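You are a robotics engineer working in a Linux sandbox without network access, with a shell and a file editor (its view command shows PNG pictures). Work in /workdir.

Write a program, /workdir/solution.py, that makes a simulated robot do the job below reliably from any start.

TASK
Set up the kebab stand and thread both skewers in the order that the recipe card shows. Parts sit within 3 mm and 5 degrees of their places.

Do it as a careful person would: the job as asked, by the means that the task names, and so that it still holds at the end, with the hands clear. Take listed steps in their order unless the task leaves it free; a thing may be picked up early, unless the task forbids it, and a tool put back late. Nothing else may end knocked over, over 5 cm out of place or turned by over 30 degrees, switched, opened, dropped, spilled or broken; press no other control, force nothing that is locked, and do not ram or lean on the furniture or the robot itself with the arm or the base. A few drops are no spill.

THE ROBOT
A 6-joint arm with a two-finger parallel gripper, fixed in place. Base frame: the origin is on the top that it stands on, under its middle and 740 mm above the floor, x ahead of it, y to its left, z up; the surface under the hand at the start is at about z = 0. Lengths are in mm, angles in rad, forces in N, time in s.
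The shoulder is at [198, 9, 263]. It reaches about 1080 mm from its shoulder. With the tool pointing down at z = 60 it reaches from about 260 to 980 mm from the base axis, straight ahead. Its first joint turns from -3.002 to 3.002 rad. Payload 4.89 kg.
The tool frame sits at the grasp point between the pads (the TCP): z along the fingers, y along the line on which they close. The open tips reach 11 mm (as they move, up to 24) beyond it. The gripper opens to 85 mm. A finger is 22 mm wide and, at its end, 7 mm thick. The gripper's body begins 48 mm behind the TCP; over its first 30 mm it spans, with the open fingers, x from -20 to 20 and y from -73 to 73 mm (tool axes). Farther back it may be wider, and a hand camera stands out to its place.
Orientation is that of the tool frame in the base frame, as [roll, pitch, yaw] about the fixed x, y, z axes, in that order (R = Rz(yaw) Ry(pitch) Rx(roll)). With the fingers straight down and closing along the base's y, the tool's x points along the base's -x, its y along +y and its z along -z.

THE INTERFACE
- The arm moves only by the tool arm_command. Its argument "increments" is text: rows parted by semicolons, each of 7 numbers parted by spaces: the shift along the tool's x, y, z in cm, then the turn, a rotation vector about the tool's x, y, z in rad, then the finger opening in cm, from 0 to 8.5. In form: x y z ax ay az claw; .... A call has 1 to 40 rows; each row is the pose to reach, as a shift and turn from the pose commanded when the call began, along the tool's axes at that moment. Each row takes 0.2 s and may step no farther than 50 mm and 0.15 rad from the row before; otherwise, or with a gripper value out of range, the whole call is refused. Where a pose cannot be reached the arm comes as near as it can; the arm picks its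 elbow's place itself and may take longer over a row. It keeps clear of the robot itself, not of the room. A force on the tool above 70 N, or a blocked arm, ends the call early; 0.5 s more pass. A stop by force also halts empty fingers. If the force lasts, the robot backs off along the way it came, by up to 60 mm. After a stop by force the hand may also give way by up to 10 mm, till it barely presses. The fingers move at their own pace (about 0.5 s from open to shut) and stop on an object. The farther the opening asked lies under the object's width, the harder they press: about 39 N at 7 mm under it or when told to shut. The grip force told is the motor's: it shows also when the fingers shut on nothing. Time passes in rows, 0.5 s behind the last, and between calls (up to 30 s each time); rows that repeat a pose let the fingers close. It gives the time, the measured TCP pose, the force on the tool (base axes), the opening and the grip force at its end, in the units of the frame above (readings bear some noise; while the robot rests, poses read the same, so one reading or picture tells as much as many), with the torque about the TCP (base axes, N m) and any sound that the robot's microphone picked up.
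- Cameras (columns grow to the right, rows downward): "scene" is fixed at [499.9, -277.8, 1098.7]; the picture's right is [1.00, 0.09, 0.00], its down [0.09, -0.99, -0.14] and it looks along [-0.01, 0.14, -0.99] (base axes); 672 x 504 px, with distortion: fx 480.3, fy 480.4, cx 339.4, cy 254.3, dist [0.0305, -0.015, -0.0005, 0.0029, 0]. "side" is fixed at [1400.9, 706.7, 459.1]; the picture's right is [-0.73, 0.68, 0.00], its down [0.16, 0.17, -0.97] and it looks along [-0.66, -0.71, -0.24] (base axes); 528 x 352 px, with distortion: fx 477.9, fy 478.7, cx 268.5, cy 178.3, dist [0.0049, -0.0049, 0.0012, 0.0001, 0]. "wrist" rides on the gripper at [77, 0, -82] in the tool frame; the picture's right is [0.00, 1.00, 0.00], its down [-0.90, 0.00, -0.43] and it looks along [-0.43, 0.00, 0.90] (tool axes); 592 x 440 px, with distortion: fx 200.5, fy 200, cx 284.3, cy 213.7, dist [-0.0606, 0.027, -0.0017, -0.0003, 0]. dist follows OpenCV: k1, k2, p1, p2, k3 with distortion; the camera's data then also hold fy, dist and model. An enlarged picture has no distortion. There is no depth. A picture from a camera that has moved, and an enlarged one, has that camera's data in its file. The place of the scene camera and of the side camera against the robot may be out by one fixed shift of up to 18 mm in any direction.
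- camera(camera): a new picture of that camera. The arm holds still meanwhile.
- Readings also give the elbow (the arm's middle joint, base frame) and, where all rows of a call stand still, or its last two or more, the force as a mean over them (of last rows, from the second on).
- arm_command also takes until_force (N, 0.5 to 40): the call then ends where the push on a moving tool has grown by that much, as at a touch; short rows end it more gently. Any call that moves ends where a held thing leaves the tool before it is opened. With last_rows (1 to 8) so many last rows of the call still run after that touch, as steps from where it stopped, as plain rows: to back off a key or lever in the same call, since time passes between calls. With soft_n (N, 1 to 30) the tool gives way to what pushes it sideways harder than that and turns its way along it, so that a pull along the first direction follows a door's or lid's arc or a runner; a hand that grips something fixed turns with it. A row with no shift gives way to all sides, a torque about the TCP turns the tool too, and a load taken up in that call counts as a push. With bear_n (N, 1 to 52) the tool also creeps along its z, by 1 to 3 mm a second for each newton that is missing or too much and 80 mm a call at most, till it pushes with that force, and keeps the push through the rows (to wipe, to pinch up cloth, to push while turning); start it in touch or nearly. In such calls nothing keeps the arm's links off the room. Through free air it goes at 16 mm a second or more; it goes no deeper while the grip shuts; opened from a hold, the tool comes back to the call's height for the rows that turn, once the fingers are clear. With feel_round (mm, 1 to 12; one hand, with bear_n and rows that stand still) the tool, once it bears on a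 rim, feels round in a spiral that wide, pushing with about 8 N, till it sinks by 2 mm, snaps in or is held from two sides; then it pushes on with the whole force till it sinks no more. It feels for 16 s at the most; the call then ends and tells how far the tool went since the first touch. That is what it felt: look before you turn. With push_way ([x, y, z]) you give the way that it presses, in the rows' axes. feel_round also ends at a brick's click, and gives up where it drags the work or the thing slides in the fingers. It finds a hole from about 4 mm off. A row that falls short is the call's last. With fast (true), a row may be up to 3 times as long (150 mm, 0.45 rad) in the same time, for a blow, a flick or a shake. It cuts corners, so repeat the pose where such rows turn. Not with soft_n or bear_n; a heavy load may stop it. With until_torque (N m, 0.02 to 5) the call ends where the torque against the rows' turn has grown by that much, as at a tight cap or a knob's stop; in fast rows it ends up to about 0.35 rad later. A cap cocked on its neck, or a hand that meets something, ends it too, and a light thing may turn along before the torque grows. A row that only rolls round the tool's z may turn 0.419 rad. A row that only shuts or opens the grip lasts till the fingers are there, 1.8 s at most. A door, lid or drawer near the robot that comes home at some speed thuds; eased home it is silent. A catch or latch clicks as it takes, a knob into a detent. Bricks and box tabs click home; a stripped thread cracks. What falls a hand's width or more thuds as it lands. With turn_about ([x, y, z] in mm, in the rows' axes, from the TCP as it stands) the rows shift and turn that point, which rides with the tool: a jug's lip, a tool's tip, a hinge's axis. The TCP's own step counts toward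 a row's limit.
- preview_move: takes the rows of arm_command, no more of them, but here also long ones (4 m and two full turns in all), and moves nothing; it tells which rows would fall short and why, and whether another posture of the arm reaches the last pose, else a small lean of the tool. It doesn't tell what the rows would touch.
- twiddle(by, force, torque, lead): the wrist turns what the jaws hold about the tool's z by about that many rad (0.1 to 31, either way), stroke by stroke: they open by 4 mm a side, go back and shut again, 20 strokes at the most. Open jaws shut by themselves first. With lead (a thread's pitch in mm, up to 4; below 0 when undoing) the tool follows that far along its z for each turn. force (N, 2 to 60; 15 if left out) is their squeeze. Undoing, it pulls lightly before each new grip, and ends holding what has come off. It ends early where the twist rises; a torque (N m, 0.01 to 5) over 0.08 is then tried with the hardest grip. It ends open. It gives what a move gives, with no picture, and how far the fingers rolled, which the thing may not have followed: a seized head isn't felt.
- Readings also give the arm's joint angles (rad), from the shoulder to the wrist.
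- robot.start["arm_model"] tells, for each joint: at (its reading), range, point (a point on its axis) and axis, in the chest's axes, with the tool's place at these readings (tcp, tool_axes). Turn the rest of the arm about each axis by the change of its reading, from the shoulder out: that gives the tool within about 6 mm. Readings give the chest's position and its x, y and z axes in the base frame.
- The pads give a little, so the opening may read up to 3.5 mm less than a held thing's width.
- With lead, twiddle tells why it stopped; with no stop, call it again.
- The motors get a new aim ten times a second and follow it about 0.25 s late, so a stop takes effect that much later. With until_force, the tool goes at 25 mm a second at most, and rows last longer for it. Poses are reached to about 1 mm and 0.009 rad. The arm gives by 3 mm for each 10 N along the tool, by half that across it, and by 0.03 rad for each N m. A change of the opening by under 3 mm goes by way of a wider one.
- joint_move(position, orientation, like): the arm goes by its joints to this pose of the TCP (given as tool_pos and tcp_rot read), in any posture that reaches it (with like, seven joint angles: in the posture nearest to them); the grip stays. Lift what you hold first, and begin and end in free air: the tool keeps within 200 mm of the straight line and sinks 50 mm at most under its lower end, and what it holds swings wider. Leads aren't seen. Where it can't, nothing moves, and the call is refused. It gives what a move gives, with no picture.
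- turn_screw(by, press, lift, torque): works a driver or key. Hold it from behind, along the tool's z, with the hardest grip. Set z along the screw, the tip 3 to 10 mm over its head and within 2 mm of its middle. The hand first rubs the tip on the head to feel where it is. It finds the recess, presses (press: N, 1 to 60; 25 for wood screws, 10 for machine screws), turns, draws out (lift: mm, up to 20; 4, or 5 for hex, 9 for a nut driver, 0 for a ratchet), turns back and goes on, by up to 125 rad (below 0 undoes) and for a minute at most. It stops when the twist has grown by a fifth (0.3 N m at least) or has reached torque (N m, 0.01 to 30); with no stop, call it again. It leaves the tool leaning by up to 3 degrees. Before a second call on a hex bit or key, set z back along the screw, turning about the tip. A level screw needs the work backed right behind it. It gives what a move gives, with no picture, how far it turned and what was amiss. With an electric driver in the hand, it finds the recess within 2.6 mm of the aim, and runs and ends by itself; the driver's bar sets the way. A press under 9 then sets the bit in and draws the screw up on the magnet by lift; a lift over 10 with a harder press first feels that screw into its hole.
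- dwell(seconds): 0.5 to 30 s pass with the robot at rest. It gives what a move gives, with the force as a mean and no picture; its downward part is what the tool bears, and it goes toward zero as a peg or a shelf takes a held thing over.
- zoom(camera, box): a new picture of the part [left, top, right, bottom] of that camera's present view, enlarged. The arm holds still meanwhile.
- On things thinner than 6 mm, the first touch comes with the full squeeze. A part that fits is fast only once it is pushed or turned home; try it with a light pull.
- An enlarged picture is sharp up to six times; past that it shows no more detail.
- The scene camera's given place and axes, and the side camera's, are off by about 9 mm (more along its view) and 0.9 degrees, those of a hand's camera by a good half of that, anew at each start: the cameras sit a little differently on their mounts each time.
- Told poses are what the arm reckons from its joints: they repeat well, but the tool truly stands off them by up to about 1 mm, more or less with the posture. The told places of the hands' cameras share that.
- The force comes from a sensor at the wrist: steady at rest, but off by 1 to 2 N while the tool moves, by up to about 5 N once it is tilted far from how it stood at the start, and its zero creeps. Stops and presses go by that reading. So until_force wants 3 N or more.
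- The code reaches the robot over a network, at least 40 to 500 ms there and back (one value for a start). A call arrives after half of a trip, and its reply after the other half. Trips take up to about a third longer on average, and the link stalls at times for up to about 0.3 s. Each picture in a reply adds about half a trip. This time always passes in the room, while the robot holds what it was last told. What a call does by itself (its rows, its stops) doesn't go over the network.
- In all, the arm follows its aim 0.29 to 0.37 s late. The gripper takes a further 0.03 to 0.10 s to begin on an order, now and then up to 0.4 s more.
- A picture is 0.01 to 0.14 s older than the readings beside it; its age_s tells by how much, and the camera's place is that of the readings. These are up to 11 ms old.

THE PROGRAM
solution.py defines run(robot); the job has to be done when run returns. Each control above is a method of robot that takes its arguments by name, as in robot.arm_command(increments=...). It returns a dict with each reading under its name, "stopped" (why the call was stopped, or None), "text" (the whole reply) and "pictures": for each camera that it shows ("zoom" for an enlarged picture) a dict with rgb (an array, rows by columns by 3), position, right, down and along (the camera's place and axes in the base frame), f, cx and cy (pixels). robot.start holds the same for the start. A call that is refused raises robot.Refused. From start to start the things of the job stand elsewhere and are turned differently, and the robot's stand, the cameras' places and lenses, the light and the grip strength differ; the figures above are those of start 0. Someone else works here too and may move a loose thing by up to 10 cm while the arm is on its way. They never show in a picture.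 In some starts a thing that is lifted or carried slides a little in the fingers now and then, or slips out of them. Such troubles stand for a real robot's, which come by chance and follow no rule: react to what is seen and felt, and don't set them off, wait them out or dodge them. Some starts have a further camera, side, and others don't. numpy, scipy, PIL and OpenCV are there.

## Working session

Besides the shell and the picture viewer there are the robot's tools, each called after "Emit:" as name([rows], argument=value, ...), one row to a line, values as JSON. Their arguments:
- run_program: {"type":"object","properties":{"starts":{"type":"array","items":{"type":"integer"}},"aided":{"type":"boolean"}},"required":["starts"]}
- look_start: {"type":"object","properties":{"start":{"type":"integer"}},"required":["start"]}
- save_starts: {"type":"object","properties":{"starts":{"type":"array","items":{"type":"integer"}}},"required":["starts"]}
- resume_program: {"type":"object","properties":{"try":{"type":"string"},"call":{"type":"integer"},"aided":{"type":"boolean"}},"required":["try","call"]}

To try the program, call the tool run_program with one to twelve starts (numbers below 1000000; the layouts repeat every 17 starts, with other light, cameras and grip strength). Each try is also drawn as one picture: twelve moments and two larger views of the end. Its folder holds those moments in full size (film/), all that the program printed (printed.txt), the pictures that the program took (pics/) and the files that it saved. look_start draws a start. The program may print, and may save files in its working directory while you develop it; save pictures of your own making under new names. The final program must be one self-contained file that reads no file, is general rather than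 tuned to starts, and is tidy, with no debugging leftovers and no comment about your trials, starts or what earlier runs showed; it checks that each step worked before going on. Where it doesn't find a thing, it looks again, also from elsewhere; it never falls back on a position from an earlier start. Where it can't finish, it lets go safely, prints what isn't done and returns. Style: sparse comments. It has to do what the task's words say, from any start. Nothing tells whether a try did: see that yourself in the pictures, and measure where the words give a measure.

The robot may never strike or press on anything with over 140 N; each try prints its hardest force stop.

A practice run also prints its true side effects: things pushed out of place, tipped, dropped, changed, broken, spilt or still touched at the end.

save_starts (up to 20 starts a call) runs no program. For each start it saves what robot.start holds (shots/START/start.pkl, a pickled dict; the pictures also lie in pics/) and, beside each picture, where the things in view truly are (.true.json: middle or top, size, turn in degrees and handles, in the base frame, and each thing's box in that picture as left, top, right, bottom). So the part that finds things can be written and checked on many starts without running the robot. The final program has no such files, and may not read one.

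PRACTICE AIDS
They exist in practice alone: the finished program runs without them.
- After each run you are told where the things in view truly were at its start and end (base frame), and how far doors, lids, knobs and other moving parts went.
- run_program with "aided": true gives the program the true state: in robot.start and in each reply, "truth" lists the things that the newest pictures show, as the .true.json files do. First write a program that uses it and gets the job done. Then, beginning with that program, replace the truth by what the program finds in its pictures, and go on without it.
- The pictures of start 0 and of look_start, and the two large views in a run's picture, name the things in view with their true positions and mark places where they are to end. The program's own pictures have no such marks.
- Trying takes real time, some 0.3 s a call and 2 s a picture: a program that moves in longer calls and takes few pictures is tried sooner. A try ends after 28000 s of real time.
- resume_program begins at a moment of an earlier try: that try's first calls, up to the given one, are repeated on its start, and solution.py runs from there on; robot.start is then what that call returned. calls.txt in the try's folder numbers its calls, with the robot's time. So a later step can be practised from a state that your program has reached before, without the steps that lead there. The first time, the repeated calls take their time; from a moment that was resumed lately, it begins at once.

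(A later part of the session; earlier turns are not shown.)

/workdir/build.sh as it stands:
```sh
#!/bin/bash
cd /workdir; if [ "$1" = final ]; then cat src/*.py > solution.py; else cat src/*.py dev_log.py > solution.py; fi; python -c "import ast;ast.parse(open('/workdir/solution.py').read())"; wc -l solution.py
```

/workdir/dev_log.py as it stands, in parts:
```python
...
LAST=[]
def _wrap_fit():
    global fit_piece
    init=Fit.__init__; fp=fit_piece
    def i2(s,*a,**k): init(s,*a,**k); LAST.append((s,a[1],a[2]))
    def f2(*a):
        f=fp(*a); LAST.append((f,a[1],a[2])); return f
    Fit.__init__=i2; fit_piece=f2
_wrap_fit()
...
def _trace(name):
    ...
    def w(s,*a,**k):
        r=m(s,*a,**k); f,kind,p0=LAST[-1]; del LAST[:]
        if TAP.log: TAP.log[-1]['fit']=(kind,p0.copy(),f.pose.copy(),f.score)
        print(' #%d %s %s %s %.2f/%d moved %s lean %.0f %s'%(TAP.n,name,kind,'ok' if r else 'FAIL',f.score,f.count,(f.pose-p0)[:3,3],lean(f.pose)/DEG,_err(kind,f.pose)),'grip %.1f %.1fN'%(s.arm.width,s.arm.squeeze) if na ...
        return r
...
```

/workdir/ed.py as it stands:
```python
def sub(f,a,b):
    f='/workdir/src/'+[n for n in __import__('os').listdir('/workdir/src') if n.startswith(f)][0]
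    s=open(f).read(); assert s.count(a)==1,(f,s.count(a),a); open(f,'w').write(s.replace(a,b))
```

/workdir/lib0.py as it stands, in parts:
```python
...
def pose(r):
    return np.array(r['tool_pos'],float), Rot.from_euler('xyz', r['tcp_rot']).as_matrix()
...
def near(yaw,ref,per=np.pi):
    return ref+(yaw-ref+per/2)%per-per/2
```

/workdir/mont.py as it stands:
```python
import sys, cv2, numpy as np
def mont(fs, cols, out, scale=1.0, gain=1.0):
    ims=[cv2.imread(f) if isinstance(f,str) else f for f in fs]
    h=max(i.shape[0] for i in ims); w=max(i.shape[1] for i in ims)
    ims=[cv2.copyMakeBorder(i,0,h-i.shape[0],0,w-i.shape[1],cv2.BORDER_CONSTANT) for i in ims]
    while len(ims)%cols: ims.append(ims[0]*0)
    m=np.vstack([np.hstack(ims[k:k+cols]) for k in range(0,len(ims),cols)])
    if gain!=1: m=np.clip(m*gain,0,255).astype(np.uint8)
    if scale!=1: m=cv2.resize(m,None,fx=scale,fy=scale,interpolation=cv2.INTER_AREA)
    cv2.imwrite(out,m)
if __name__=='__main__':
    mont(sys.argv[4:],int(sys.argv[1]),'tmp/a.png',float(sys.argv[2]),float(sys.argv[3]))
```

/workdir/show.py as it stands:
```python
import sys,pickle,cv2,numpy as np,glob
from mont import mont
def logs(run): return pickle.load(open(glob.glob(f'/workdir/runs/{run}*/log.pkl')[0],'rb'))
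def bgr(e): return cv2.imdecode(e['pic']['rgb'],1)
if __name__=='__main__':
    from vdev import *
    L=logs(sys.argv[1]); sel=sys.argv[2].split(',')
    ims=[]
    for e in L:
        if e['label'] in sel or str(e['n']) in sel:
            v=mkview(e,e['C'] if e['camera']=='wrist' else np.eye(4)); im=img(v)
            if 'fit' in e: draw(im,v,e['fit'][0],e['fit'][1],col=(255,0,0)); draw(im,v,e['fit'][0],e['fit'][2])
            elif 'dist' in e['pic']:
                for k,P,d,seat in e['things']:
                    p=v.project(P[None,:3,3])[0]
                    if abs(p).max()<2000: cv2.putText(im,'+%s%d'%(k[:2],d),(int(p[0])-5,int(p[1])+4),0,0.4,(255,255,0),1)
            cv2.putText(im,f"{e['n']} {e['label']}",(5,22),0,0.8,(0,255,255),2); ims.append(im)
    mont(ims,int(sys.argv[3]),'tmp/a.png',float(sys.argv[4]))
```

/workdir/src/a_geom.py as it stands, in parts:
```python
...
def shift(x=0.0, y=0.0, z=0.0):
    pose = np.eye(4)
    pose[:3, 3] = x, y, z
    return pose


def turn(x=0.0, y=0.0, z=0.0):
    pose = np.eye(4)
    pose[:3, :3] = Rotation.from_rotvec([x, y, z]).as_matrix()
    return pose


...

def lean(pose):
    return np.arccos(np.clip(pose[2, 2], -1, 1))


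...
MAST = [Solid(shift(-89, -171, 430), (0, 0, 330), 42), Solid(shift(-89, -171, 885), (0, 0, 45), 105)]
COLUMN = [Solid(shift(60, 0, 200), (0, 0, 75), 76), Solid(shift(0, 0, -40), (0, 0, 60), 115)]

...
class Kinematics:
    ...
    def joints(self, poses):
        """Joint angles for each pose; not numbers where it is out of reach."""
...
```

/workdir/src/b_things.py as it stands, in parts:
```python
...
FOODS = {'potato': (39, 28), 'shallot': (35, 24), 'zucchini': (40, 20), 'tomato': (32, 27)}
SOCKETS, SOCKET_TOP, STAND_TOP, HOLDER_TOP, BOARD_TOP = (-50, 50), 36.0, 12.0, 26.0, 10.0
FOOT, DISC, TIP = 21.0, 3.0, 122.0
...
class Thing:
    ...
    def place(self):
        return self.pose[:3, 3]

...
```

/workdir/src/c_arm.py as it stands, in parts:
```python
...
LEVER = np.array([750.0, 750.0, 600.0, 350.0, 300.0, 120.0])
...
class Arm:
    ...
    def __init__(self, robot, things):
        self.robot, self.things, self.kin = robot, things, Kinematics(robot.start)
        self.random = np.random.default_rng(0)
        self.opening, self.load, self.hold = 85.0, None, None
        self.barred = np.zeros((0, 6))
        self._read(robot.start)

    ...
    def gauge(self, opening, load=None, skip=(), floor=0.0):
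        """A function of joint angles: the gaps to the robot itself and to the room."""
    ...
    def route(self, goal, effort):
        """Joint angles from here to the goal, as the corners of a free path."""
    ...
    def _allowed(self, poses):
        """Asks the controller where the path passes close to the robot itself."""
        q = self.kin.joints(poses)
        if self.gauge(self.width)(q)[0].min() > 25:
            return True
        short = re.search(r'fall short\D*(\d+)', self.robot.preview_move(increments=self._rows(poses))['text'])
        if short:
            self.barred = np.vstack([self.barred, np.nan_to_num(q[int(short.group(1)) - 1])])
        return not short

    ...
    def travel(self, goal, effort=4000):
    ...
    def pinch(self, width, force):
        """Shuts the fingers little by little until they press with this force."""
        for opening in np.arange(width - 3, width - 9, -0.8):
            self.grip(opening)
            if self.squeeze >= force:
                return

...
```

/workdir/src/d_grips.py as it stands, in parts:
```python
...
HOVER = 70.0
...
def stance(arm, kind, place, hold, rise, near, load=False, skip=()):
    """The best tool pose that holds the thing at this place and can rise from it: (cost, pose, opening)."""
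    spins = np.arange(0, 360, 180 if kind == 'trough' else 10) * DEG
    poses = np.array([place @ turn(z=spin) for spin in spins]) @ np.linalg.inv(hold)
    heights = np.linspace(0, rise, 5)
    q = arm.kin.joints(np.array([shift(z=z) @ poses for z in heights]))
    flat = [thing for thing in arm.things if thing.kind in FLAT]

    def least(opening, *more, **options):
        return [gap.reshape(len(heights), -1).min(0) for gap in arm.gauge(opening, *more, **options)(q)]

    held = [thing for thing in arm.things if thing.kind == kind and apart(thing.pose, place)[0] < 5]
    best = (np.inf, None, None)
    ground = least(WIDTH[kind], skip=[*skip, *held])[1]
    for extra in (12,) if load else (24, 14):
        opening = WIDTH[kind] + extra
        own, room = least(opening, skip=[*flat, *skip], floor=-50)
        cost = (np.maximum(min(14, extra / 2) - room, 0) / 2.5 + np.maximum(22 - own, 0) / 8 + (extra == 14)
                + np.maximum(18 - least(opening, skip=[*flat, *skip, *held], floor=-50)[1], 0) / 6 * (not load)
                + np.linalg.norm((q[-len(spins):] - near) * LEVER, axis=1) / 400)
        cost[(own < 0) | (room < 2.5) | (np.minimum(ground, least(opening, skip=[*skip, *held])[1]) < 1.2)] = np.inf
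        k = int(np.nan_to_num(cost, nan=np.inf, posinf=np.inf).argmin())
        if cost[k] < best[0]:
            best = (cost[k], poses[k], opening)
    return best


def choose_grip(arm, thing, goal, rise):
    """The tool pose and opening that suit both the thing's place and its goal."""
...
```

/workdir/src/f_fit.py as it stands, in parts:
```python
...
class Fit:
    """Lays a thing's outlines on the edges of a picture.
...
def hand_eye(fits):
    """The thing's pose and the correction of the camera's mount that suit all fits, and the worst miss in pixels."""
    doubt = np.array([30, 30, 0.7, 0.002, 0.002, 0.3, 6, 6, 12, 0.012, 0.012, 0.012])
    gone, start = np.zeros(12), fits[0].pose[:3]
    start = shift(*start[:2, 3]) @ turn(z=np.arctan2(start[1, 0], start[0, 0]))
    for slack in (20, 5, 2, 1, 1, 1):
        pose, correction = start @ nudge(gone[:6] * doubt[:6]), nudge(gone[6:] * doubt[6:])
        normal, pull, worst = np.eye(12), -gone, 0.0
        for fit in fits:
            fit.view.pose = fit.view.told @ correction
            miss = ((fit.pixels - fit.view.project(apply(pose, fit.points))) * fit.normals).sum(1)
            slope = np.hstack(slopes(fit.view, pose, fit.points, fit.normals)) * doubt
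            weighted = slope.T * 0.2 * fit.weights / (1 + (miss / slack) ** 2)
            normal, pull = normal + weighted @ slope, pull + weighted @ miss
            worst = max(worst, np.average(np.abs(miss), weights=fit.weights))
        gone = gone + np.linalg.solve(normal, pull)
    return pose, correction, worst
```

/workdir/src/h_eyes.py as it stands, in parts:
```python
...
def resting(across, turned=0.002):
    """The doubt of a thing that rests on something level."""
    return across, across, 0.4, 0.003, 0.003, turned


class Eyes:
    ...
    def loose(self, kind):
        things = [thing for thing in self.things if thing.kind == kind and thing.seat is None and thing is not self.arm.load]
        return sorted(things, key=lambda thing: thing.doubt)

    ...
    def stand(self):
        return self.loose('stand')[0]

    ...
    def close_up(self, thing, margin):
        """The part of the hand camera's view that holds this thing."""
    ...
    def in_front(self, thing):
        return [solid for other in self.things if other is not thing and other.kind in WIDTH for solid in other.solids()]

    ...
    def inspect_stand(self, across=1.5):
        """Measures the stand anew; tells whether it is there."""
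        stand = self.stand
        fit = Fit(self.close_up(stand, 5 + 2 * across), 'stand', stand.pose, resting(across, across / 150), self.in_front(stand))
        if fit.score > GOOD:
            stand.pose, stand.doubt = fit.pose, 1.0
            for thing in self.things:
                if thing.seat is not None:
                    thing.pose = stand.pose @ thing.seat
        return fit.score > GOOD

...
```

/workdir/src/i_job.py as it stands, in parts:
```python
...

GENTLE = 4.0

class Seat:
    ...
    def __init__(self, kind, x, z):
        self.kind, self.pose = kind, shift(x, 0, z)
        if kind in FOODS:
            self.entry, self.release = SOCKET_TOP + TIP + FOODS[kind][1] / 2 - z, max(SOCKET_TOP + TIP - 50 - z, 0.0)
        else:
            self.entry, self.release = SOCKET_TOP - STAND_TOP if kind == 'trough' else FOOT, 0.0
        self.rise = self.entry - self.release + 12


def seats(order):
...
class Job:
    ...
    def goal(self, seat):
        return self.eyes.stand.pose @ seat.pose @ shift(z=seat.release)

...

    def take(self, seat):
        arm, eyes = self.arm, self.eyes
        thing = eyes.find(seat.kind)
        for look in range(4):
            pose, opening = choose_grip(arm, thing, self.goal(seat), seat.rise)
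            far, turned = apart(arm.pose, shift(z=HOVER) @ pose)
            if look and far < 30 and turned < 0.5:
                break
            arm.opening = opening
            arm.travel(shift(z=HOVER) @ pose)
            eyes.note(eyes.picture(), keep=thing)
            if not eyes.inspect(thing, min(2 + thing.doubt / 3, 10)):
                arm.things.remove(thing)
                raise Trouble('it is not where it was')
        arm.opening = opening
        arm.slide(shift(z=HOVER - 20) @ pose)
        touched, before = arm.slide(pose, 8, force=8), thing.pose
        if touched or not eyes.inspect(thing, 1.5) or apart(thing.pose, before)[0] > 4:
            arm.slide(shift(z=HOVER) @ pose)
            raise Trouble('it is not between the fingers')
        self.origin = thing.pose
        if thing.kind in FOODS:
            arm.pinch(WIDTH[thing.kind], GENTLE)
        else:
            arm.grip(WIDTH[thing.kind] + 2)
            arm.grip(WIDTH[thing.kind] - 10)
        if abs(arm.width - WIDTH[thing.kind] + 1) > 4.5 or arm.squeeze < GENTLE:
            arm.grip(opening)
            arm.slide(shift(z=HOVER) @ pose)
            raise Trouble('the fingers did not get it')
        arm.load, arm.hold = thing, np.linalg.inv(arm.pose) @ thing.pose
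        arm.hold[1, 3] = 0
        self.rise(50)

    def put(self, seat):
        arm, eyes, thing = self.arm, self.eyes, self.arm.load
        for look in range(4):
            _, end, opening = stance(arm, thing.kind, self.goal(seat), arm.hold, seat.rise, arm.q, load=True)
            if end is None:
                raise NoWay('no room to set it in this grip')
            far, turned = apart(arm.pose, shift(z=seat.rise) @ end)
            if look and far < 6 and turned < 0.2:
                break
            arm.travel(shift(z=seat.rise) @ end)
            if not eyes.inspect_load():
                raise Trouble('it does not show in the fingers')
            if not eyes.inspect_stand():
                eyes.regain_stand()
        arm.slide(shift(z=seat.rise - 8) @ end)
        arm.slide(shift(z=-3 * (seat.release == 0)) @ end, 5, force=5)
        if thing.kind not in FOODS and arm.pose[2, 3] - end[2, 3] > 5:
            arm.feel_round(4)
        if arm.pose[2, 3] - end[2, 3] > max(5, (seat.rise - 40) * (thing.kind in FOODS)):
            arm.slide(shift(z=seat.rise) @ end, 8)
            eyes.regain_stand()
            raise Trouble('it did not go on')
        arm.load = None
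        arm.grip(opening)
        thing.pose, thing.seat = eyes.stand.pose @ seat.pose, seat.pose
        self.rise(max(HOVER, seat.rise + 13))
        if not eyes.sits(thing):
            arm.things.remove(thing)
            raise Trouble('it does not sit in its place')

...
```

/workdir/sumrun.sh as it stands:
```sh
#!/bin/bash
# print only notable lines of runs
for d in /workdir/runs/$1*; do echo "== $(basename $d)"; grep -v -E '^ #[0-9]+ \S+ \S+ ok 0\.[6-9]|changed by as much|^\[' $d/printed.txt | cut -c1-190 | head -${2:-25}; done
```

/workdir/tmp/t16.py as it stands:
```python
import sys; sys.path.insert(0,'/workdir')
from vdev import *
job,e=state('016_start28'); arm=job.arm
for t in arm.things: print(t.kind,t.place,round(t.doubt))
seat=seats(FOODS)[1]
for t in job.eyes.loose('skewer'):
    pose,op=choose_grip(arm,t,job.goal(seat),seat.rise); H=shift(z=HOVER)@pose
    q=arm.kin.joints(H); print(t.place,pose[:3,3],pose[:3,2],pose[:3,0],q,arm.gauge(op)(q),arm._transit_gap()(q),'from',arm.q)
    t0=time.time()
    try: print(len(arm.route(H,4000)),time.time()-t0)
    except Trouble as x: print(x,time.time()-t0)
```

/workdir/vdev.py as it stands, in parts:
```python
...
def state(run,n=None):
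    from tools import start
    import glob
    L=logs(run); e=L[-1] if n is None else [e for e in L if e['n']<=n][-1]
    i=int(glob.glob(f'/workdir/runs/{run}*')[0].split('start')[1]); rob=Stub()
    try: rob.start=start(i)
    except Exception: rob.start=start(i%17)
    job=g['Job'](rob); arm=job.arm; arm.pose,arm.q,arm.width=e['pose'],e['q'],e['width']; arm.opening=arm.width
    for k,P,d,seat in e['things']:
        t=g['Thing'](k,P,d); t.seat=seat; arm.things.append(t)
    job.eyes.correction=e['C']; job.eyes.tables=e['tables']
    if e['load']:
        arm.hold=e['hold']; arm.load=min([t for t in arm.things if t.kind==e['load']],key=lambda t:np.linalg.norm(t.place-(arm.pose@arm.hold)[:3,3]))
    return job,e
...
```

```bash
cd /workdir && python - <<'EOF'
from ed import sub
sub('a','''def lean(pose):''','''def levelled(pose, z=0.0):
    return shift(*pose[:2, 3], z) @ turn(z=np.arctan2(pose[1, 0], pose[0, 0]))


def lean(pose):''')
sub('a',"COLUMN = [","MAST_SWING = -2.4\nCOLUMN = [")
sub('f','''    gone, start = np.zeros(12), fits[0].pose[:3]
    start = shift(*start[:2, 3]) @ turn(z=np.arctan2(start[1, 0], start[0, 0]))
''','''    gone, start = np.zeros(12), levelled(fits[0].pose)
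''')
sub('h',"""        fit = Fit(self.close_up(stand, 5 + 2 * across), 'stand', stand.pose, resting(across, across / 150), self.in_front(stand))
""","""        view = self.close_up(stand, 5 + 2 * across)
        fit = Fit(view, 'stand', levelled(stand.pose), resting(across, across / 150), self.in_front(stand))
""")
sub('c',"self.barred = np.zeros((0, 6))","self.barred, self.shunned = [], []")
sub('c',"self.barred = np.vstack([self.barred, np.nan_to_num(q[int(short.group(1)) - 1])])","self.barred.append(np.nan_to_num(q[int(short.group(1)) - 1]))")
sub('c',"np.arange(width - 3, width - 9, -0.8)","np.arange(width - 4.5, width - 11, -1.5)")
sub('d',"""        cost[(own < 0)""","""        cost += 8 * ((q[-len(spins):, 0] < MAST_SWING) != (near[0] < MAST_SWING))
        for shunned in arm.shunned:
            cost += 8 * (np.linalg.norm((q[-len(spins):] - shunned) * LEVER, axis=1) < 150)
        cost[(own < 0)""")
sub('i',"""            arm.travel(shift(z=HOVER) @ pose)
""","""            self.approach(shift(z=HOVER) @ pose)
""")
sub('i',"""            arm.travel(shift(z=seat.rise) @ end)
""","""            self.approach(shift(z=seat.rise) @ end)
""")
sub('i',"""    def take(self, seat):""","""    def approach(self, pose):
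        try:
            self.arm.travel(pose)
        except NoWay:
            self.arm.shunned.append(self.arm.kin.joints(pose)[0])
            raise

    def take(self, seat):""")
sub('i',"max(SOCKET_TOP + TIP - 50 - z, 0.0)","max(SOCKET_TOP + TIP - 50 - z, 6.0)")
sub('i',"GENTLE = 4.0","PINCH = 9.0")
sub('i',"WIDTH[thing.kind], GENTLE)","WIDTH[thing.kind], PINCH)")
sub('i',"arm.squeeze < GENTLE","arm.squeeze < PINCH / 2")
s=open('dev_log.py').read()
s=s.replace("global fit_piece\n","global fit_piece, fit_about\n").replace("    Fit.__init__=i2; fit_piece=f2","""    fa=fit_about
    def f3(*a):
        f=fa(*a); prev=[l for l in LAST if getattr(l[0],'about',0)]; f.about=1
        LAST.append(prev[0] if prev and f.score<=prev[0][0].score+0.1 else (f,a[1],a[2])); return f
    Fit.__init__=i2; fit_piece=f2; fit_about=f3""").replace("r=m(s,*a,**k); f,kind","del LAST[:]; r=m(s,*a,**k); f,kind")
open('dev_log.py','w').write(s)
EOF
python tmp/t16.py | tail -4; ./build.sh
```

```text
[ -90. -300.   26.] [ -95.59 -297.97  129.35] [ 0.7  -0.25 -0.67] [-0.63  0.23 -0.74] [[-2.85  0.02  2.27  1.57  1.11 -2.68]] (array([4.51]), array([30.9])) [20.51] from [-1.47  0.41  2.35  3.14  1.74 -2.74]
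no free path 13.525313377380371
[ -13.5 -292.5   26. ] [ -10.48 -296.1   112.47] [-0.38  0.45 -0.81] [ 0.52 -0.62 -0.59] [[-1.86  0.02  2.32  1.96  2.08  2.26]] (array([15.88]), array([15.73])) [31.88] from [-1.47  0.41  2.35  3.14  1.74 -2.74]
4 0.013283729553222656
1411 solution.py
```

Emit:
run_program(starts=[17,28,1,2], aided=true)

```text
start 17: the program ran to its end; ended at 326 s after 187 calls; force stops 0; side effects: none; picture: runs/017_start17/film.png
truly, at the start (base frame, mm): iron kebab stand middle [378.0, -369.0, 18.0], turned -180.0 degrees; drip trough middle [419.0, -119.0, 9.0], turned 148.0 degrees; steel skewer middle [211.0, -201.0, 77.0], turned 162.0 degrees; baby potato middle [491.0, -268.0, 14.0], turned -2.0 degrees; shallot chunk middle [829.0, -252.0, 12.0], turned 125.0 degrees; zucchini round middle [772.0, -512.0, 10.0], turned 134.0 degrees; cherry tomato middle [549.0, -146.0, 14.0], turned -85.0 degrees; steel skewer middle [186.0, -277.0, 77.0], turned 162.0 degrees; baby potato middle [713.0, -134.0, 17.0], turned -60.0 degrees; shallot chunk middle [573.0, -32.0, 12.0], turned -95.0 degrees; zucchini round middle [556.0, -292.0, 10.0], turned 19.0 degrees; cherry tomato middle [831.0, -178.0, 14.0], turned -179.0 degrees; skewer holder middle [199.0, -239.0, 13.0], turned 162.0 degrees; kebab recipe card middle [500.0, -552.0, 133.0], turned -179.0 degrees; white prep board middle [670.0, -290.0, 5.0], turned 180.0 degrees
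truly, at the end (base frame, mm): iron kebab stand middle [378.0, -369.0, 18.0], turned -180.0 degrees; drip trough middle [378.0, -369.0, 21.0], turned -179.0 degrees; steel skewer middle [429.0, -369.0, 87.0], turned 52.0 degrees; baby potato middle [329.0, -369.0, 53.0], turned -19.0 degrees; shallot chunk middle [428.0, -368.0, 79.0], turned 91.0 degrees; zucchini round middle [429.0, -368.0, 101.0], turned 64.0 degrees; cherry tomato middle [549.0, -146.0, 14.0], turned -85.0 degrees; steel skewer middle [329.0, -369.0, 87.0], turned -179.0 degrees; baby potato middle [428.0, -368.0, 53.0], turned -106.0 degrees; shallot chunk middle [329.0, -369.0, 79.0], turned -157.0 degrees; zucchini round middle [329.0, -369.0, 101.0], turned -11.0 degrees; cherry tomato middle [696.0, -337.0, 25.0], turned 160.0 degrees; white prep board middle [670.0, -290.0, 5.0], turned 180.0 degrees
an 0 err [-0.4 -0.4 -0.2] tilt 0 
 #113 inspect shallot ok 0.88/132 moved [-0.2 -0.1  0.3] lean 0 err [-0.2 -0.3 -0.5] tilt 0 
 #117 inspect_load shallot ok 0.83/123 moved [-1.   0.7 -0.4] lean 0 err [ 0.8 -1.2  0.5] tilt 0 grip 33.6 16.7N
 #118 inspect_stand stand ok 0.93/141 moved [-0.2  0.1 -0.1] lean 0 err [-0.3 -1.3  0.1] tilt 0 
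 #123 sits shallot ok 0.85/132 moved [ 0.7 -0.1  1. ] lean 0 err [ 0.1 -0.9 -0.9] tilt 0 
 #126 inspect shallot ok 0.89/132 moved [ 0.3 -1.7  0.3] lean 0 err [ 0.3 -1.  -0.3] tilt 0 
 #129 inspect shallot ok 0.89/132 moved [-0.1 -0.2  0.4] lean 0 err [ 0.3 -0.7 -0.7] tilt 0 
 #133 inspect_load shallot ok 0.84/122 moved [-1.5  0.9 -0.7] lean 0 err [ 0.7 -1.1  0.5] tilt 0 grip 33.1 12.8N
 #134 inspect_stand stand ok 0.96/106 moved [-0.1  0.1 -0.1] lean 0 err [-0.2 -1.4  0.1] tilt 0 
 #139 sits shallot ok 0.84/132 moved [0.1 0.2 0.9] lean 0 err [-0.1 -0.9 -0.9] tilt 0 
 #142 inspect zucchini ok 0.84/132 moved [ 1.2 -0.6  0.3] lean 0 err [-0.  -1.4 -0.3] tilt 0 
 #145 inspect zucchini ok 0.87/132 moved [0.1 0.2 0.1] lean 0 err [-0.2 -1.5 -0.4] tilt 0 
 #149 inspect_load zucchini ok 0.80/117 moved [-0.8  1.5 -0.5] lean 0 err [ 0.6 -1.7  0.1] tilt 0 grip 38.9 16.8N
 #150 inspect_stand stand ok 0.94/135 moved [-0.1 -0.2 -0. ] lean 0 err [-0.1 -1.2  0. ] tilt 0 
 #155 sits zucchini ok 0.84/132 moved [ 0.6 -0.1  0.7] lean 0 err [ 0.4 -0.9 -0.6] tilt 0 
 #158 inspect zucchini ok 0.83/132 moved [2.  0.9 0.2] lean 0 err [ 0.  -0.9 -0.2] tilt 0 
 #161 inspect zucchini ok 0.88/132 moved [0.3 0.7 0.3] lean 0 err [-0.3 -1.6 -0.5] tilt 0 
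 #165 inspect_load zucchini ok 0.85/117 moved [-1.5  1.9 -0.5] lean 0 err [ 0.7 -1.1  0.1] tilt 0 grip 38.4 17.0N
 #166 inspect_stand stand ok 0.93/102 moved [ 0.2 -0.4  0.1] lean 0 err [-0.2 -0.7 -0.1] tilt 0 
 #171 sits zucchini ok 0.83/132 moved [0.7 0.6 0.6] lean 1 err [ 0.3 -0.5 -0.8] tilt 0 
 #174 inspect tomato ok 0.71/84 moved [-0.2 -1.2  0.4] lean 0 err [ 0.4 -0.8  0.1] tilt 0 
 #177 inspect tomato ok 0.80/84 moved [0.6 0.2 0.5] lean 0 err [-0.2 -1.  -0.4] tilt 0 
 #181 inspect_load tomato ok 0.80/77 moved [0.3 0.7 1.1] lean 2 err [-0.2 -0.6 -1.5] tilt 2 grip 30.8 17.5N
 #182 inspect_stand stand ok 0.92/93 moved [0.3 0.3 0. ] lean 0 err [-0.5 -1.1 -0. ] tilt 0 
tomato: no room to set it in this grip
   #184 stop: stopped in row 16: the held thing left the tool; the commanded pose is 27.6 0.4 [-0.9, 1.3, 0.0]
   #184 heard: thud
it slipped from the fingers
Not done: tomato, tomato
real 381 calls 187

start 28: the program ran to its end; ended at 109 s after 39 calls; force stops 0; side effects: none; picture: runs/017_start28/film.png
truly, at the start (base frame, mm): iron kebab stand middle [198.0, -496.0, 18.0], turned 71.0 degrees; drip trough middle [91.0, -392.0, 9.0], turned -140.0 degrees; steel skewer middle [-11.0, -290.0, 77.0], turned 98.0 degrees; baby potato middle [389.0, -846.0, 14.0], turned -139.0 degrees; shallot chunk middle [296.0, -701.0, 22.0], turned -85.0 degrees; zucchini round middle [267.0, -875.0, 18.0], turned 113.0 degrees; cherry tomato middle [304.0, -563.0, 15.0], turned -71.0 degrees; steel skewer middle [-90.0, -300.0, 77.0], turned 98.0 degrees; baby potato middle [42.0, -579.0, 14.0], turned -40.0 degrees; shallot chunk middle [478.0, -489.0, 12.0], turned -87.0 degrees; zucchini round middle [193.0, -754.0, 20.0], turned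 15.0 degrees; cherry tomato middle [98.0, -678.0, 14.0], turned 121.0 degrees
truly, at the end (base frame, mm): iron kebab stand middle [198.0, -496.0, 18.0], turned 71.0 degrees; drip trough middle [198.0, -497.0, 21.0], turned -109.0 degrees; steel skewer middle [-11.0, -290.0, 77.0], turned 98.0 degrees; baby potato middle [389.0, -846.0, 14.0], turned -139.0 degrees; shallot chunk middle [296.0, -701.0, 22.0], turned -85.0 degrees; zucchini round middle [267.0, -875.0, 18.0], turned 113.0 degrees; cherry tomato middle [304.0, -563.0, 15.0], turned -71.0 degrees; steel skewer middle [-90.0, -300.0, 77.0], turned 98.0 degrees; baby potato middle [42.0, -579.0, 14.0], turned -40.0 degrees; shallot chunk middle [478.0, -489.0, 12.0], turned -87.0 degrees; zucchini round middle [193.0, -754.0, 20.0], turned 15.0 degrees; cherry tomato middle [98.0, -678.0, 14.0], turned 121.0 degrees; white prep board middle [293.0, -716.0, 5.0], turned 136.0 degrees; kebab recipe card middle [-54.0, -755.0, 133.0], turned 135.0 degrees; skewer holder middle [-50.0, -295.0, 13.0], turned 98.0 degrees
#16 things: bo/16 ca/17 st/1 ho/27 tr/7 sk/16 sk/18 po/4 po/23 sh/13 sh/13 zu/20 zu/16 to/4 to/5 C [ 2.4 -3.6 13.5  0.1 -0.   0.2]
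['potato', 'shallot', 'zucchini', 'tomato']
 #21 inspect trough ok 0.91/280 moved [ 0.1  0.4 -0.3] lean 0 err [ 0.5 -0.7  0.8] tilt 0 
 #26 inspect trough ok 0.87/236 moved [-0.1  0.1  0. ] lean 0 err [ 0.6 -0.8  0.7] tilt 0 
 #32 inspect_load trough ok 0.82/227 moved [-1.1  1.1 -0.5] lean 0 err [ 1.  -0.8  0.1] tilt 0 grip 58.0 38.7N
 #33 inspect_stand stand ok 0.93/73 moved [ 0.3  0.1 -0.7] lean 0 err [ 0.6 -0.8  0.7] tilt 0 
   #35 stop: stopped in row 7: the force on the tool changed by as much as was aske 58.0 39.1 [1.2, 1.4, 1.9]
 #38 sits trough ok 0.86/280 moved [-0.  -0.7  0.7] lean 0 err [ 0.6 -1.1  0.5] tilt 0 
skewer: no free path
skewer: no free path
skewer: no free path
skewer: no free path
skewer: no free path
skewer: no free path
skewer: no free path
skewer: no free path
gave up on the skewer
Not done: skewer, skewer, potato, potato, shallot, shallot, zucchini, zucchini, tomato, tomato
real 238 calls 39

start 1: the program ran to its end; ended at 465 s after 260 calls; force stops 0; side effects: none; picture: runs/017_start1/film.png
truly, at the start (base frame, mm): iron kebab stand middle [338.0, -308.0, 18.0], turned -91.0 degrees; drip trough middle [218.0, -257.0, 9.0], turned -106.0 degrees; steel skewer middle [98.0, -374.0, 77.0], turned -168.0 degrees; baby potato middle [727.0, -106.0, 14.0], turned 36.0 degrees; shallot chunk middle [762.0, -412.0, 12.0], turned 123.0 degrees; zucchini round middle [687.0, -417.0, 20.0], turned -16.0 degrees; cherry tomato middle [438.0, -397.0, 14.0], turned 170.0 degrees; steel skewer middle [115.0, -452.0, 77.0], turned -168.0 degrees; baby potato middle [611.0, -411.0, 24.0], turned 16.0 degrees; shallot chunk middle [637.0, -266.0, 22.0], turned 125.0 degrees; zucchini round middle [460.0, -169.0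, 10.0], turned 6.0 degrees; cherry tomato middle [539.0, -236.0, 24.0], turned 88.0 degrees; kebab recipe card middle [414.0, -577.0, 133.0], turned -180.0 degrees; skewer holder middle [107.0, -413.0, 13.0], turned -168.0 degrees
truly, at the end (base frame, mm): iron kebab stand middle [338.0, -308.0, 18.0], turned -91.0 degrees; drip trough middle [338.0, -309.0, 21.0], turned -90.0 degrees; steel skewer middle [339.0, -258.0, 87.0], turned 140.0 degrees; baby potato middle [339.0, -259.0, 53.0], turned -22.0 degrees; shallot chunk middle [338.0, -257.0, 79.0], turned 93.0 degrees; zucchini round middle [337.0, -358.0, 101.0], turned -41.0 degrees; cherry tomato middle [338.0, -358.0, 125.0], turned 161.0 degrees; steel skewer middle [338.0, -358.0, 87.0], turned -138.0 degrees; baby potato middle [339.0, -359.0, 53.0], turned 14.0 degrees; shallot chunk middle [338.0, -359.0, 79.0], turned 85.0 degrees; zucchini round middle [339.0, -258.0, 101.0], turned -15.0 degrees; cherry tomato middle [339.0, -259.0, 125.0], turned 58.0 degrees; kebab recipe card middle [414.0, -577.0, 133.0], turned -180.0 degrees; skewer holder middle [106.0, -413.0, 13.0], turned -168.0 degrees; white prep board middle [611.0, -288.0, 5.0], turned -177.0 degrees
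-0.1  0.1] lean 0 err [0.6 1.  0.4] tilt 0 
 #183 inspect tomato ok 0.73/84 moved [ 0.1 -0.2  0.3] lean 0 err [0.5 1.3 0.1] tilt 0 
 #188 inspect_load tomato ok 0.76/74 moved [-1.2 -0.8  0.3] lean 1 err [1.5 1.3 0.1] tilt 2 grip 30.8 11.9N
 #189 inspect_stand stand ok 0.95/89 moved [ 1.1 -0.2 -0.3] lean 0 err [0.7 1.  0.3] tilt 0 
tomato: no room to set it in this grip
   #192 stop: stopped in row 9: the force on the tool changed by as much as was aske 30.8 12.2 [-0.3, -0.2, 0.2]
 #197 inspect tomato ok 0.75/84 moved [ 1.5 -1.6  0.1] lean 0 err [1.  1.1 0.4] tilt 0 
 #200 inspect tomato ok 0.73/84 moved [0.  0.  0.1] lean 0 err [0.9 1.  0.3] tilt 0 
 #205 inspect_load tomato ok 0.71/76 moved [-0.2 -2.4 -3.2] lean 3 err [0.  2.4 2.5] tilt 0 grip 30.8 11.8N
 #206 inspect_stand stand ok 0.95/89 moved [ 0.2 -0.  -0.2] lean 0 err [0.5 1.  0.2] tilt 0 
 #211 sits tomato ok 0.78/84 moved [0.8 1.2 1. ] lean 1 err [ 0.9 -0.2 -0.3] tilt 0 
 #214 inspect tomato ok 0.74/84 moved [0.  0.9 0.4] lean 0 err [1.8 1.1 0.1] tilt 0 
 #217 inspect tomato ok 0.74/84 moved [ 0.1 -0.   0.2] lean 0 err [ 1.7  1.2 -0.1] tilt 0 
 #221 inspect_load tomato ok 0.77/76 moved [-0.9 -0.9  0.4] lean 4 err [ 0.9  1.3 -0.2] tilt 3 grip 31.3 11.1N
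 #222 inspect_stand stand ok 0.96/96 moved [-1.  -0.  -0.2] lean 0 err [1.5 1.  0.2] tilt 0 
tomato: no room to set it in this grip
   #225 stop: stopped in row 9: the force on the tool changed by as much as was aske 30.8 10.5 [0.1, -0.2, -0.6]
 #230 inspect tomato ok 0.74/84 moved [ 1.  -2.7  0.3] lean 0 err [1.  0.7 0.2] tilt 0 
 #233 inspect tomato ok 0.77/84 moved [-0.3 -0.   0.4] lean 0 err [ 1.3  0.7 -0.2] tilt 0 
 #237 inspect_load tomato ok 0.74/77 moved [-0.9 -0.3  0.2] lean 2 err [ 0.9  0.3 -0.7] tilt 3 grip 31.3 9.9N
 #238 inspect_stand stand ok 0.96/99 moved [-0.1  0.  -0.4] lean 0 err [1.5 1.  0.4] tilt 0 
tomato: no room to set it in this grip
   #241 stop: stopped in row 9: the force on the tool changed by as much as was aske 31.3 9.2 [-0.1, -0.6, -0.3]
 #246 inspect tomato ok 0.77/84 moved [ 0.5 -1.7  0.3] lean 0 err [0.9 1.  0.2] tilt 0 
 #249 inspect tomato ok 0.77/84 moved [-0.2  0.   0.4] lean 0 err [ 1.1  1.  -0.2] tilt 0 
 #253 inspect_load tomato ok 0.76/74 moved [-1.3 -0.3 -1.3] lean 4 err [ 1.4  0.7 -0.7] tilt 1 grip 30.8 9.5N
 #254 inspect_stand stand ok 0.95/104 moved [-0.3 -0.  -0.4] lean 0 err [1.8 1.  0.4] tilt 0 
 #259 sits tomato ok 0.76/84 moved [ 0.3 -0.3  1.9] lean 0 err [ 1.3  0.2 -1. ] tilt 0 
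real 538 calls 260

start 2: the program ran to its end; ended at 252 s after 129 calls; force stops 0; side effects: none; picture: runs/017_start2/film.png
truly, at the start (base frame, mm): iron kebab stand middle [473.0, -275.0, 18.0], turned 1.0 degrees; drip trough middle [244.0, -347.0, 9.0], turned 105.0 degrees; steel skewer middle [180.0, -118.0, 77.0], turned -154.0 degrees; baby potato middle [583.0, -381.0, 14.0], turned 89.0 degrees; shallot chunk middle [647.0, -387.0, 22.0], turned -27.0 degrees; zucchini round middle [737.0, -462.0, 10.0], turned -157.0 degrees; cherry tomato middle [867.0, -257.0, 14.0], turned 13.0 degrees; steel skewer middle [215.0, -190.0, 77.0], turned -154.0 degrees; baby potato middle [388.0, -398.0, 14.0], turned -120.0 degrees; shallot chunk middle [574.0, -142.0, 12.0], turned -140.0 degrees; zucchini round middle [315.0, -131.0, 10.0], turned 26.0 degrees; cherry tomato middle [408.0, -126.0, 14.0], turned 178.0 degrees; kebab recipe card middle [475.0, -566.0, 133.0], turned 177.0 degrees; white prep board middle [720.0, -290.0, 5.0], turned -180.0 degrees
truly, at the end (base frame, mm): iron kebab stand middle [473.0, -275.0, 18.0], turned 1.0 degrees; drip trough middle [473.0, -276.0, 21.0], turned -179.0 degrees; steel skewer middle [423.0, -275.0, 87.0], turned 25.0 degrees; baby potato middle [523.0, -273.0, 53.0], turned 98.0 degrees; shallot chunk middle [647.0, -387.0, 22.0], turned -27.0 degrees; zucchini round middle [737.0, -462.0, 10.0], turned -157.0 degrees; cherry tomato middle [867.0, -257.0, 14.0], turned 13.0 degrees; steel skewer middle [523.0, -274.0, 87.0], turned 116.0 degrees; baby potato middle [423.0, -275.0, 53.0], turned -119.0 degrees; shallot chunk middle [574.0, -142.0, 12.0], turned -140.0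 degrees; zucchini round middle [315.0, -131.0, 10.0], turned 26.0 degrees; cherry tomato middle [408.0, -126.0, 14.0], turned 178.0 degrees; white prep board middle [720.0, -290.0, 5.0], turned -180.0 degrees; kebab recipe card middle [475.0, -566.0, 133.0], turned 177.0 degrees; skewer holder middle [197.0, -154.0, 13.0], turned -154.0 degrees
pect_load skewer ok 0.74/80 moved [ 0.3 -1.3 -0.1] lean 0 err [0.1 0.7 0.8] tilt 0 grip 4.8 40.6N
 #63 inspect_stand stand ok 0.91/161 moved [-0.4 -0.1 -0.6] lean 0 err [-0.2  0.5  0.6] tilt 0 
   #65 stop: stopped in row 6: the force on the tool changed by as much as was aske 4.8 40.0 [1.2, -1.8, 1.9]
 #68 sits skewer ok 0.69/89 moved [0.4 0.1 0.4] lean 0 err [-0.9  0.8  0.7] tilt 0 
 #71 inspect skewer ok 0.72/88 moved [-1.4 -1.2 -0.2] lean 0 err [0.4 0.3 0.7] tilt 0 
 #74 inspect skewer ok 0.75/96 moved [ 1.4 -0.9 -0. ] lean 0 err [-1.1  1.1  0.7] tilt 0 
 #77 inspect skewer ok 0.70/88 moved [-1.5  0.8 -0.2] lean 0 err [0.4 0.4 0.9] tilt 0 
 #80 inspect skewer ok 0.73/96 moved [ 1.1 -0.8 -0.1] lean 0 err [-0.7  1.2  1. ] tilt 0 
 #83 inspect skewer ok 0.76/90 moved [ 0.4 -0.1 -0.1] lean 0 err [-1.2  1.3  1. ] tilt 0 
 #88 inspect_load skewer ok 0.66/63 moved [ 0.4 -0.4  0. ] lean 0 err [0.8 1.5 0.7] tilt 1 grip 4.8 41.0N
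 #89 inspect_stand stand ok 0.95/100 moved [-0.3  0.8 -0.2] lean 0 err [ 0.1 -0.2  0.2] tilt 0 
   #91 stop: stopped in row 6: the force on the tool changed by as much as was aske 4.8 39.9 [0.6, -0.9, 0.7]
 #94 sits skewer ok 0.73/96 moved [ 0.   0.1 -0. ] lean 1 err [0.3 0.7 0.7] tilt 0 
 #97 inspect potato ok 0.68/84 moved [-2.7  1.2  0.1] lean 0 err [-0.5  0.4 -0.1] tilt 0 
 #100 inspect potato ok 0.72/84 moved [ 0.1 -0.1  0.2] lean 0 err [-0.5  0.5 -0.3] tilt 0 
 #105 inspect_load potato ok 0.70/69 moved [-0.2 -1.  -1.4] lean 1 err [0.1 0.9 0.5] tilt 0 grip 36.3 10.7N
 #106 inspect_stand stand ok 0.94/134 moved [-0.4  0.  -0.3] lean 0 err [ 0.5 -0.2  0.3] tilt 0 
 #111 sits potato ok 0.78/84 moved [0.3 0.2 0.6] lean 1 err [ 0.2  0.1 -0.3] tilt 0 
 #114 inspect potato ok 0.67/84 moved [-0.1 -1.6  0. ] lean 0 err [-0.2 -0.1 -0. ] tilt 0 
 #117 inspect potato ok 0.74/84 moved [-0.1 -0.4  0.1] lean 0 err [-0.1  0.3 -0.1] tilt 0 
 #122 inspect_load potato ok 0.71/72 moved [ 0.2 -1.2  0.3] lean 1 err [0.5 0.9 0. ] tilt 2 grip 36.8 11.4N
 #123 inspect_stand stand ok 0.94/105 moved [ 0.3 -0.1 -0.1] lean 0 err [ 0.1 -0.2  0.1] tilt 0 
 #128 sits potato ok 0.80/84 moved [0.2 0.9 0.4] lean 1 err [-0.1  0.4 -0.3] tilt 0 
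shallot: no room to take it
shallot: no room to take it
shallot: no room to take it
shallot: no room to take it
shallot: no room to take it
shallot: no room to take it
shallot: no room to take it
shallot: no room to take it
gave up on the shallot
Not done: shallot, shallot, zucchini, zucchini, tomato, tomato
real 280 calls 129
```

```bash
cd /workdir && cat > tmp/t16.py <<'EOF'
import sys; sys.path.insert(0,'/workdir')
from vdev import *
job,e=state(sys.argv[1],int(sys.argv[3]) if len(sys.argv)>3 else None); arm=job.arm
print('; '.join('%s %s %d'%(t.kind,t.place.round(),t.doubt) for t in arm.things))
seat=seats(FOODS)[int(sys.argv[2])]
for t in job.eyes.loose(seat.kind):
    t0=time.time()
    try: r=choose_grip(arm,t,job.goal(seat),seat.rise)
    except Trouble as x: print(t.place,x); continue
    pose,op=r[-2:]; H=shift(z=HOVER)@pose
    q=arm.kin.joints(H); print(t.place,r[0] if len(r)>2 else '',pose[:3,3],pose[:3,2],q,arm.gauge(op)(q),time.time()-t0)
    try: print(len(arm.route(H,300)),time.time()-t0)
    except Trouble as x: print(x,time.time()-t0)
EOF
python tmp/t16.py 017_start2 5
```

```text
board [ 296. -715.    1.] 16; card [  11. -687.   -0.] 4; stand [ 197. -495.   -1.] 1; holder [ -51. -294.    2.] 17; trough [ 197. -495.   11.] 2; skewer [ -89. -300.   26.] 10; skewer [ -14. -292.   26.] 13; potato [  42. -578.   14.] 4; potato [ 394. -858.   14.] 23; shallot [ 291. -699.   22.] 13; shallot [ 478. -487.   12.] 13; zucchini [ 272. -893.   10.] 20; zucchini [ 193. -763.   20.] 16; tomato [ 100. -676.   14.] 4; tomato [ 302. -563.   14.] 5
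[ 291.15 -699.43   22.  ]  [ 291.15 -699.43   37.  ] [-0.  0. -1.] [[-1.43  0.78  1.38  2.16  1.57 -2.83]] (array([102.17]), array([54.81])) 0.9906303882598877
4 0.9988052845001221
[ 478.  -487.2   12. ]  [ 478.  -487.2   27. ] [-0. -0. -1.] [[-1.07  0.61  1.72  2.34  1.57 -2.82]] (array([102.17]), array([54.81])) 0.7256019115447998
4 0.7333517074584961
```

```bash
cd /workdir && sed -i "s#pickle.load(open(glob.glob(f'/workdir/runs/{run}\*/log.pkl')\[0\],'rb'))#pickle.load(open(sorted(glob.glob(f'/workdir/runs/{run}*'))[0]+'/log.pkl','rb'))#" show.py && sed -i "s#int(glob.glob(f'/workdir/runs/{run}\*')\[0\]#int(sorted(glob.glob(f'/workdir/runs/{run}*'))[0]#" vdev.py && python tmp/t16.py 017_start2 5; python show.py 017_start2 survey,calibrate,take,search 4 0.8
```

```text
board [ 722. -289.    1.] 5; stand [ 473. -275.   -0.] 1; trough [ 473. -275.   12.] 2; skewer [ 523. -274.   36.] 2; potato [ 523. -274.   53.] 2; potato [ 423. -275.   53.] 2; shallot [ 576. -142.   12.] 5; shallot [ 648. -390.   12.] 2; zucchini [ 316. -131.   10.] 5; zucchini [ 738. -465.   10.] 7; tomato [ 867. -255.   14.] 5; tomato [ 409. -128.   14.] 4; card [ 481. -471.   -1.] 4; holder [ 196. -157.    1.] 11; skewer [ 423. -275.   36.] 2
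[ 648. -390.   12.] no room to take it
[ 576.   -141.71   12.  ]  [ 576.   -141.71   27.  ] [ 0. -0. -1.] [[-0.52  0.43  2.05  2.48  1.57  1.75]] (array([102.11]), array([54.81])) 0.33463025093078613
4 0.34500932693481445
```

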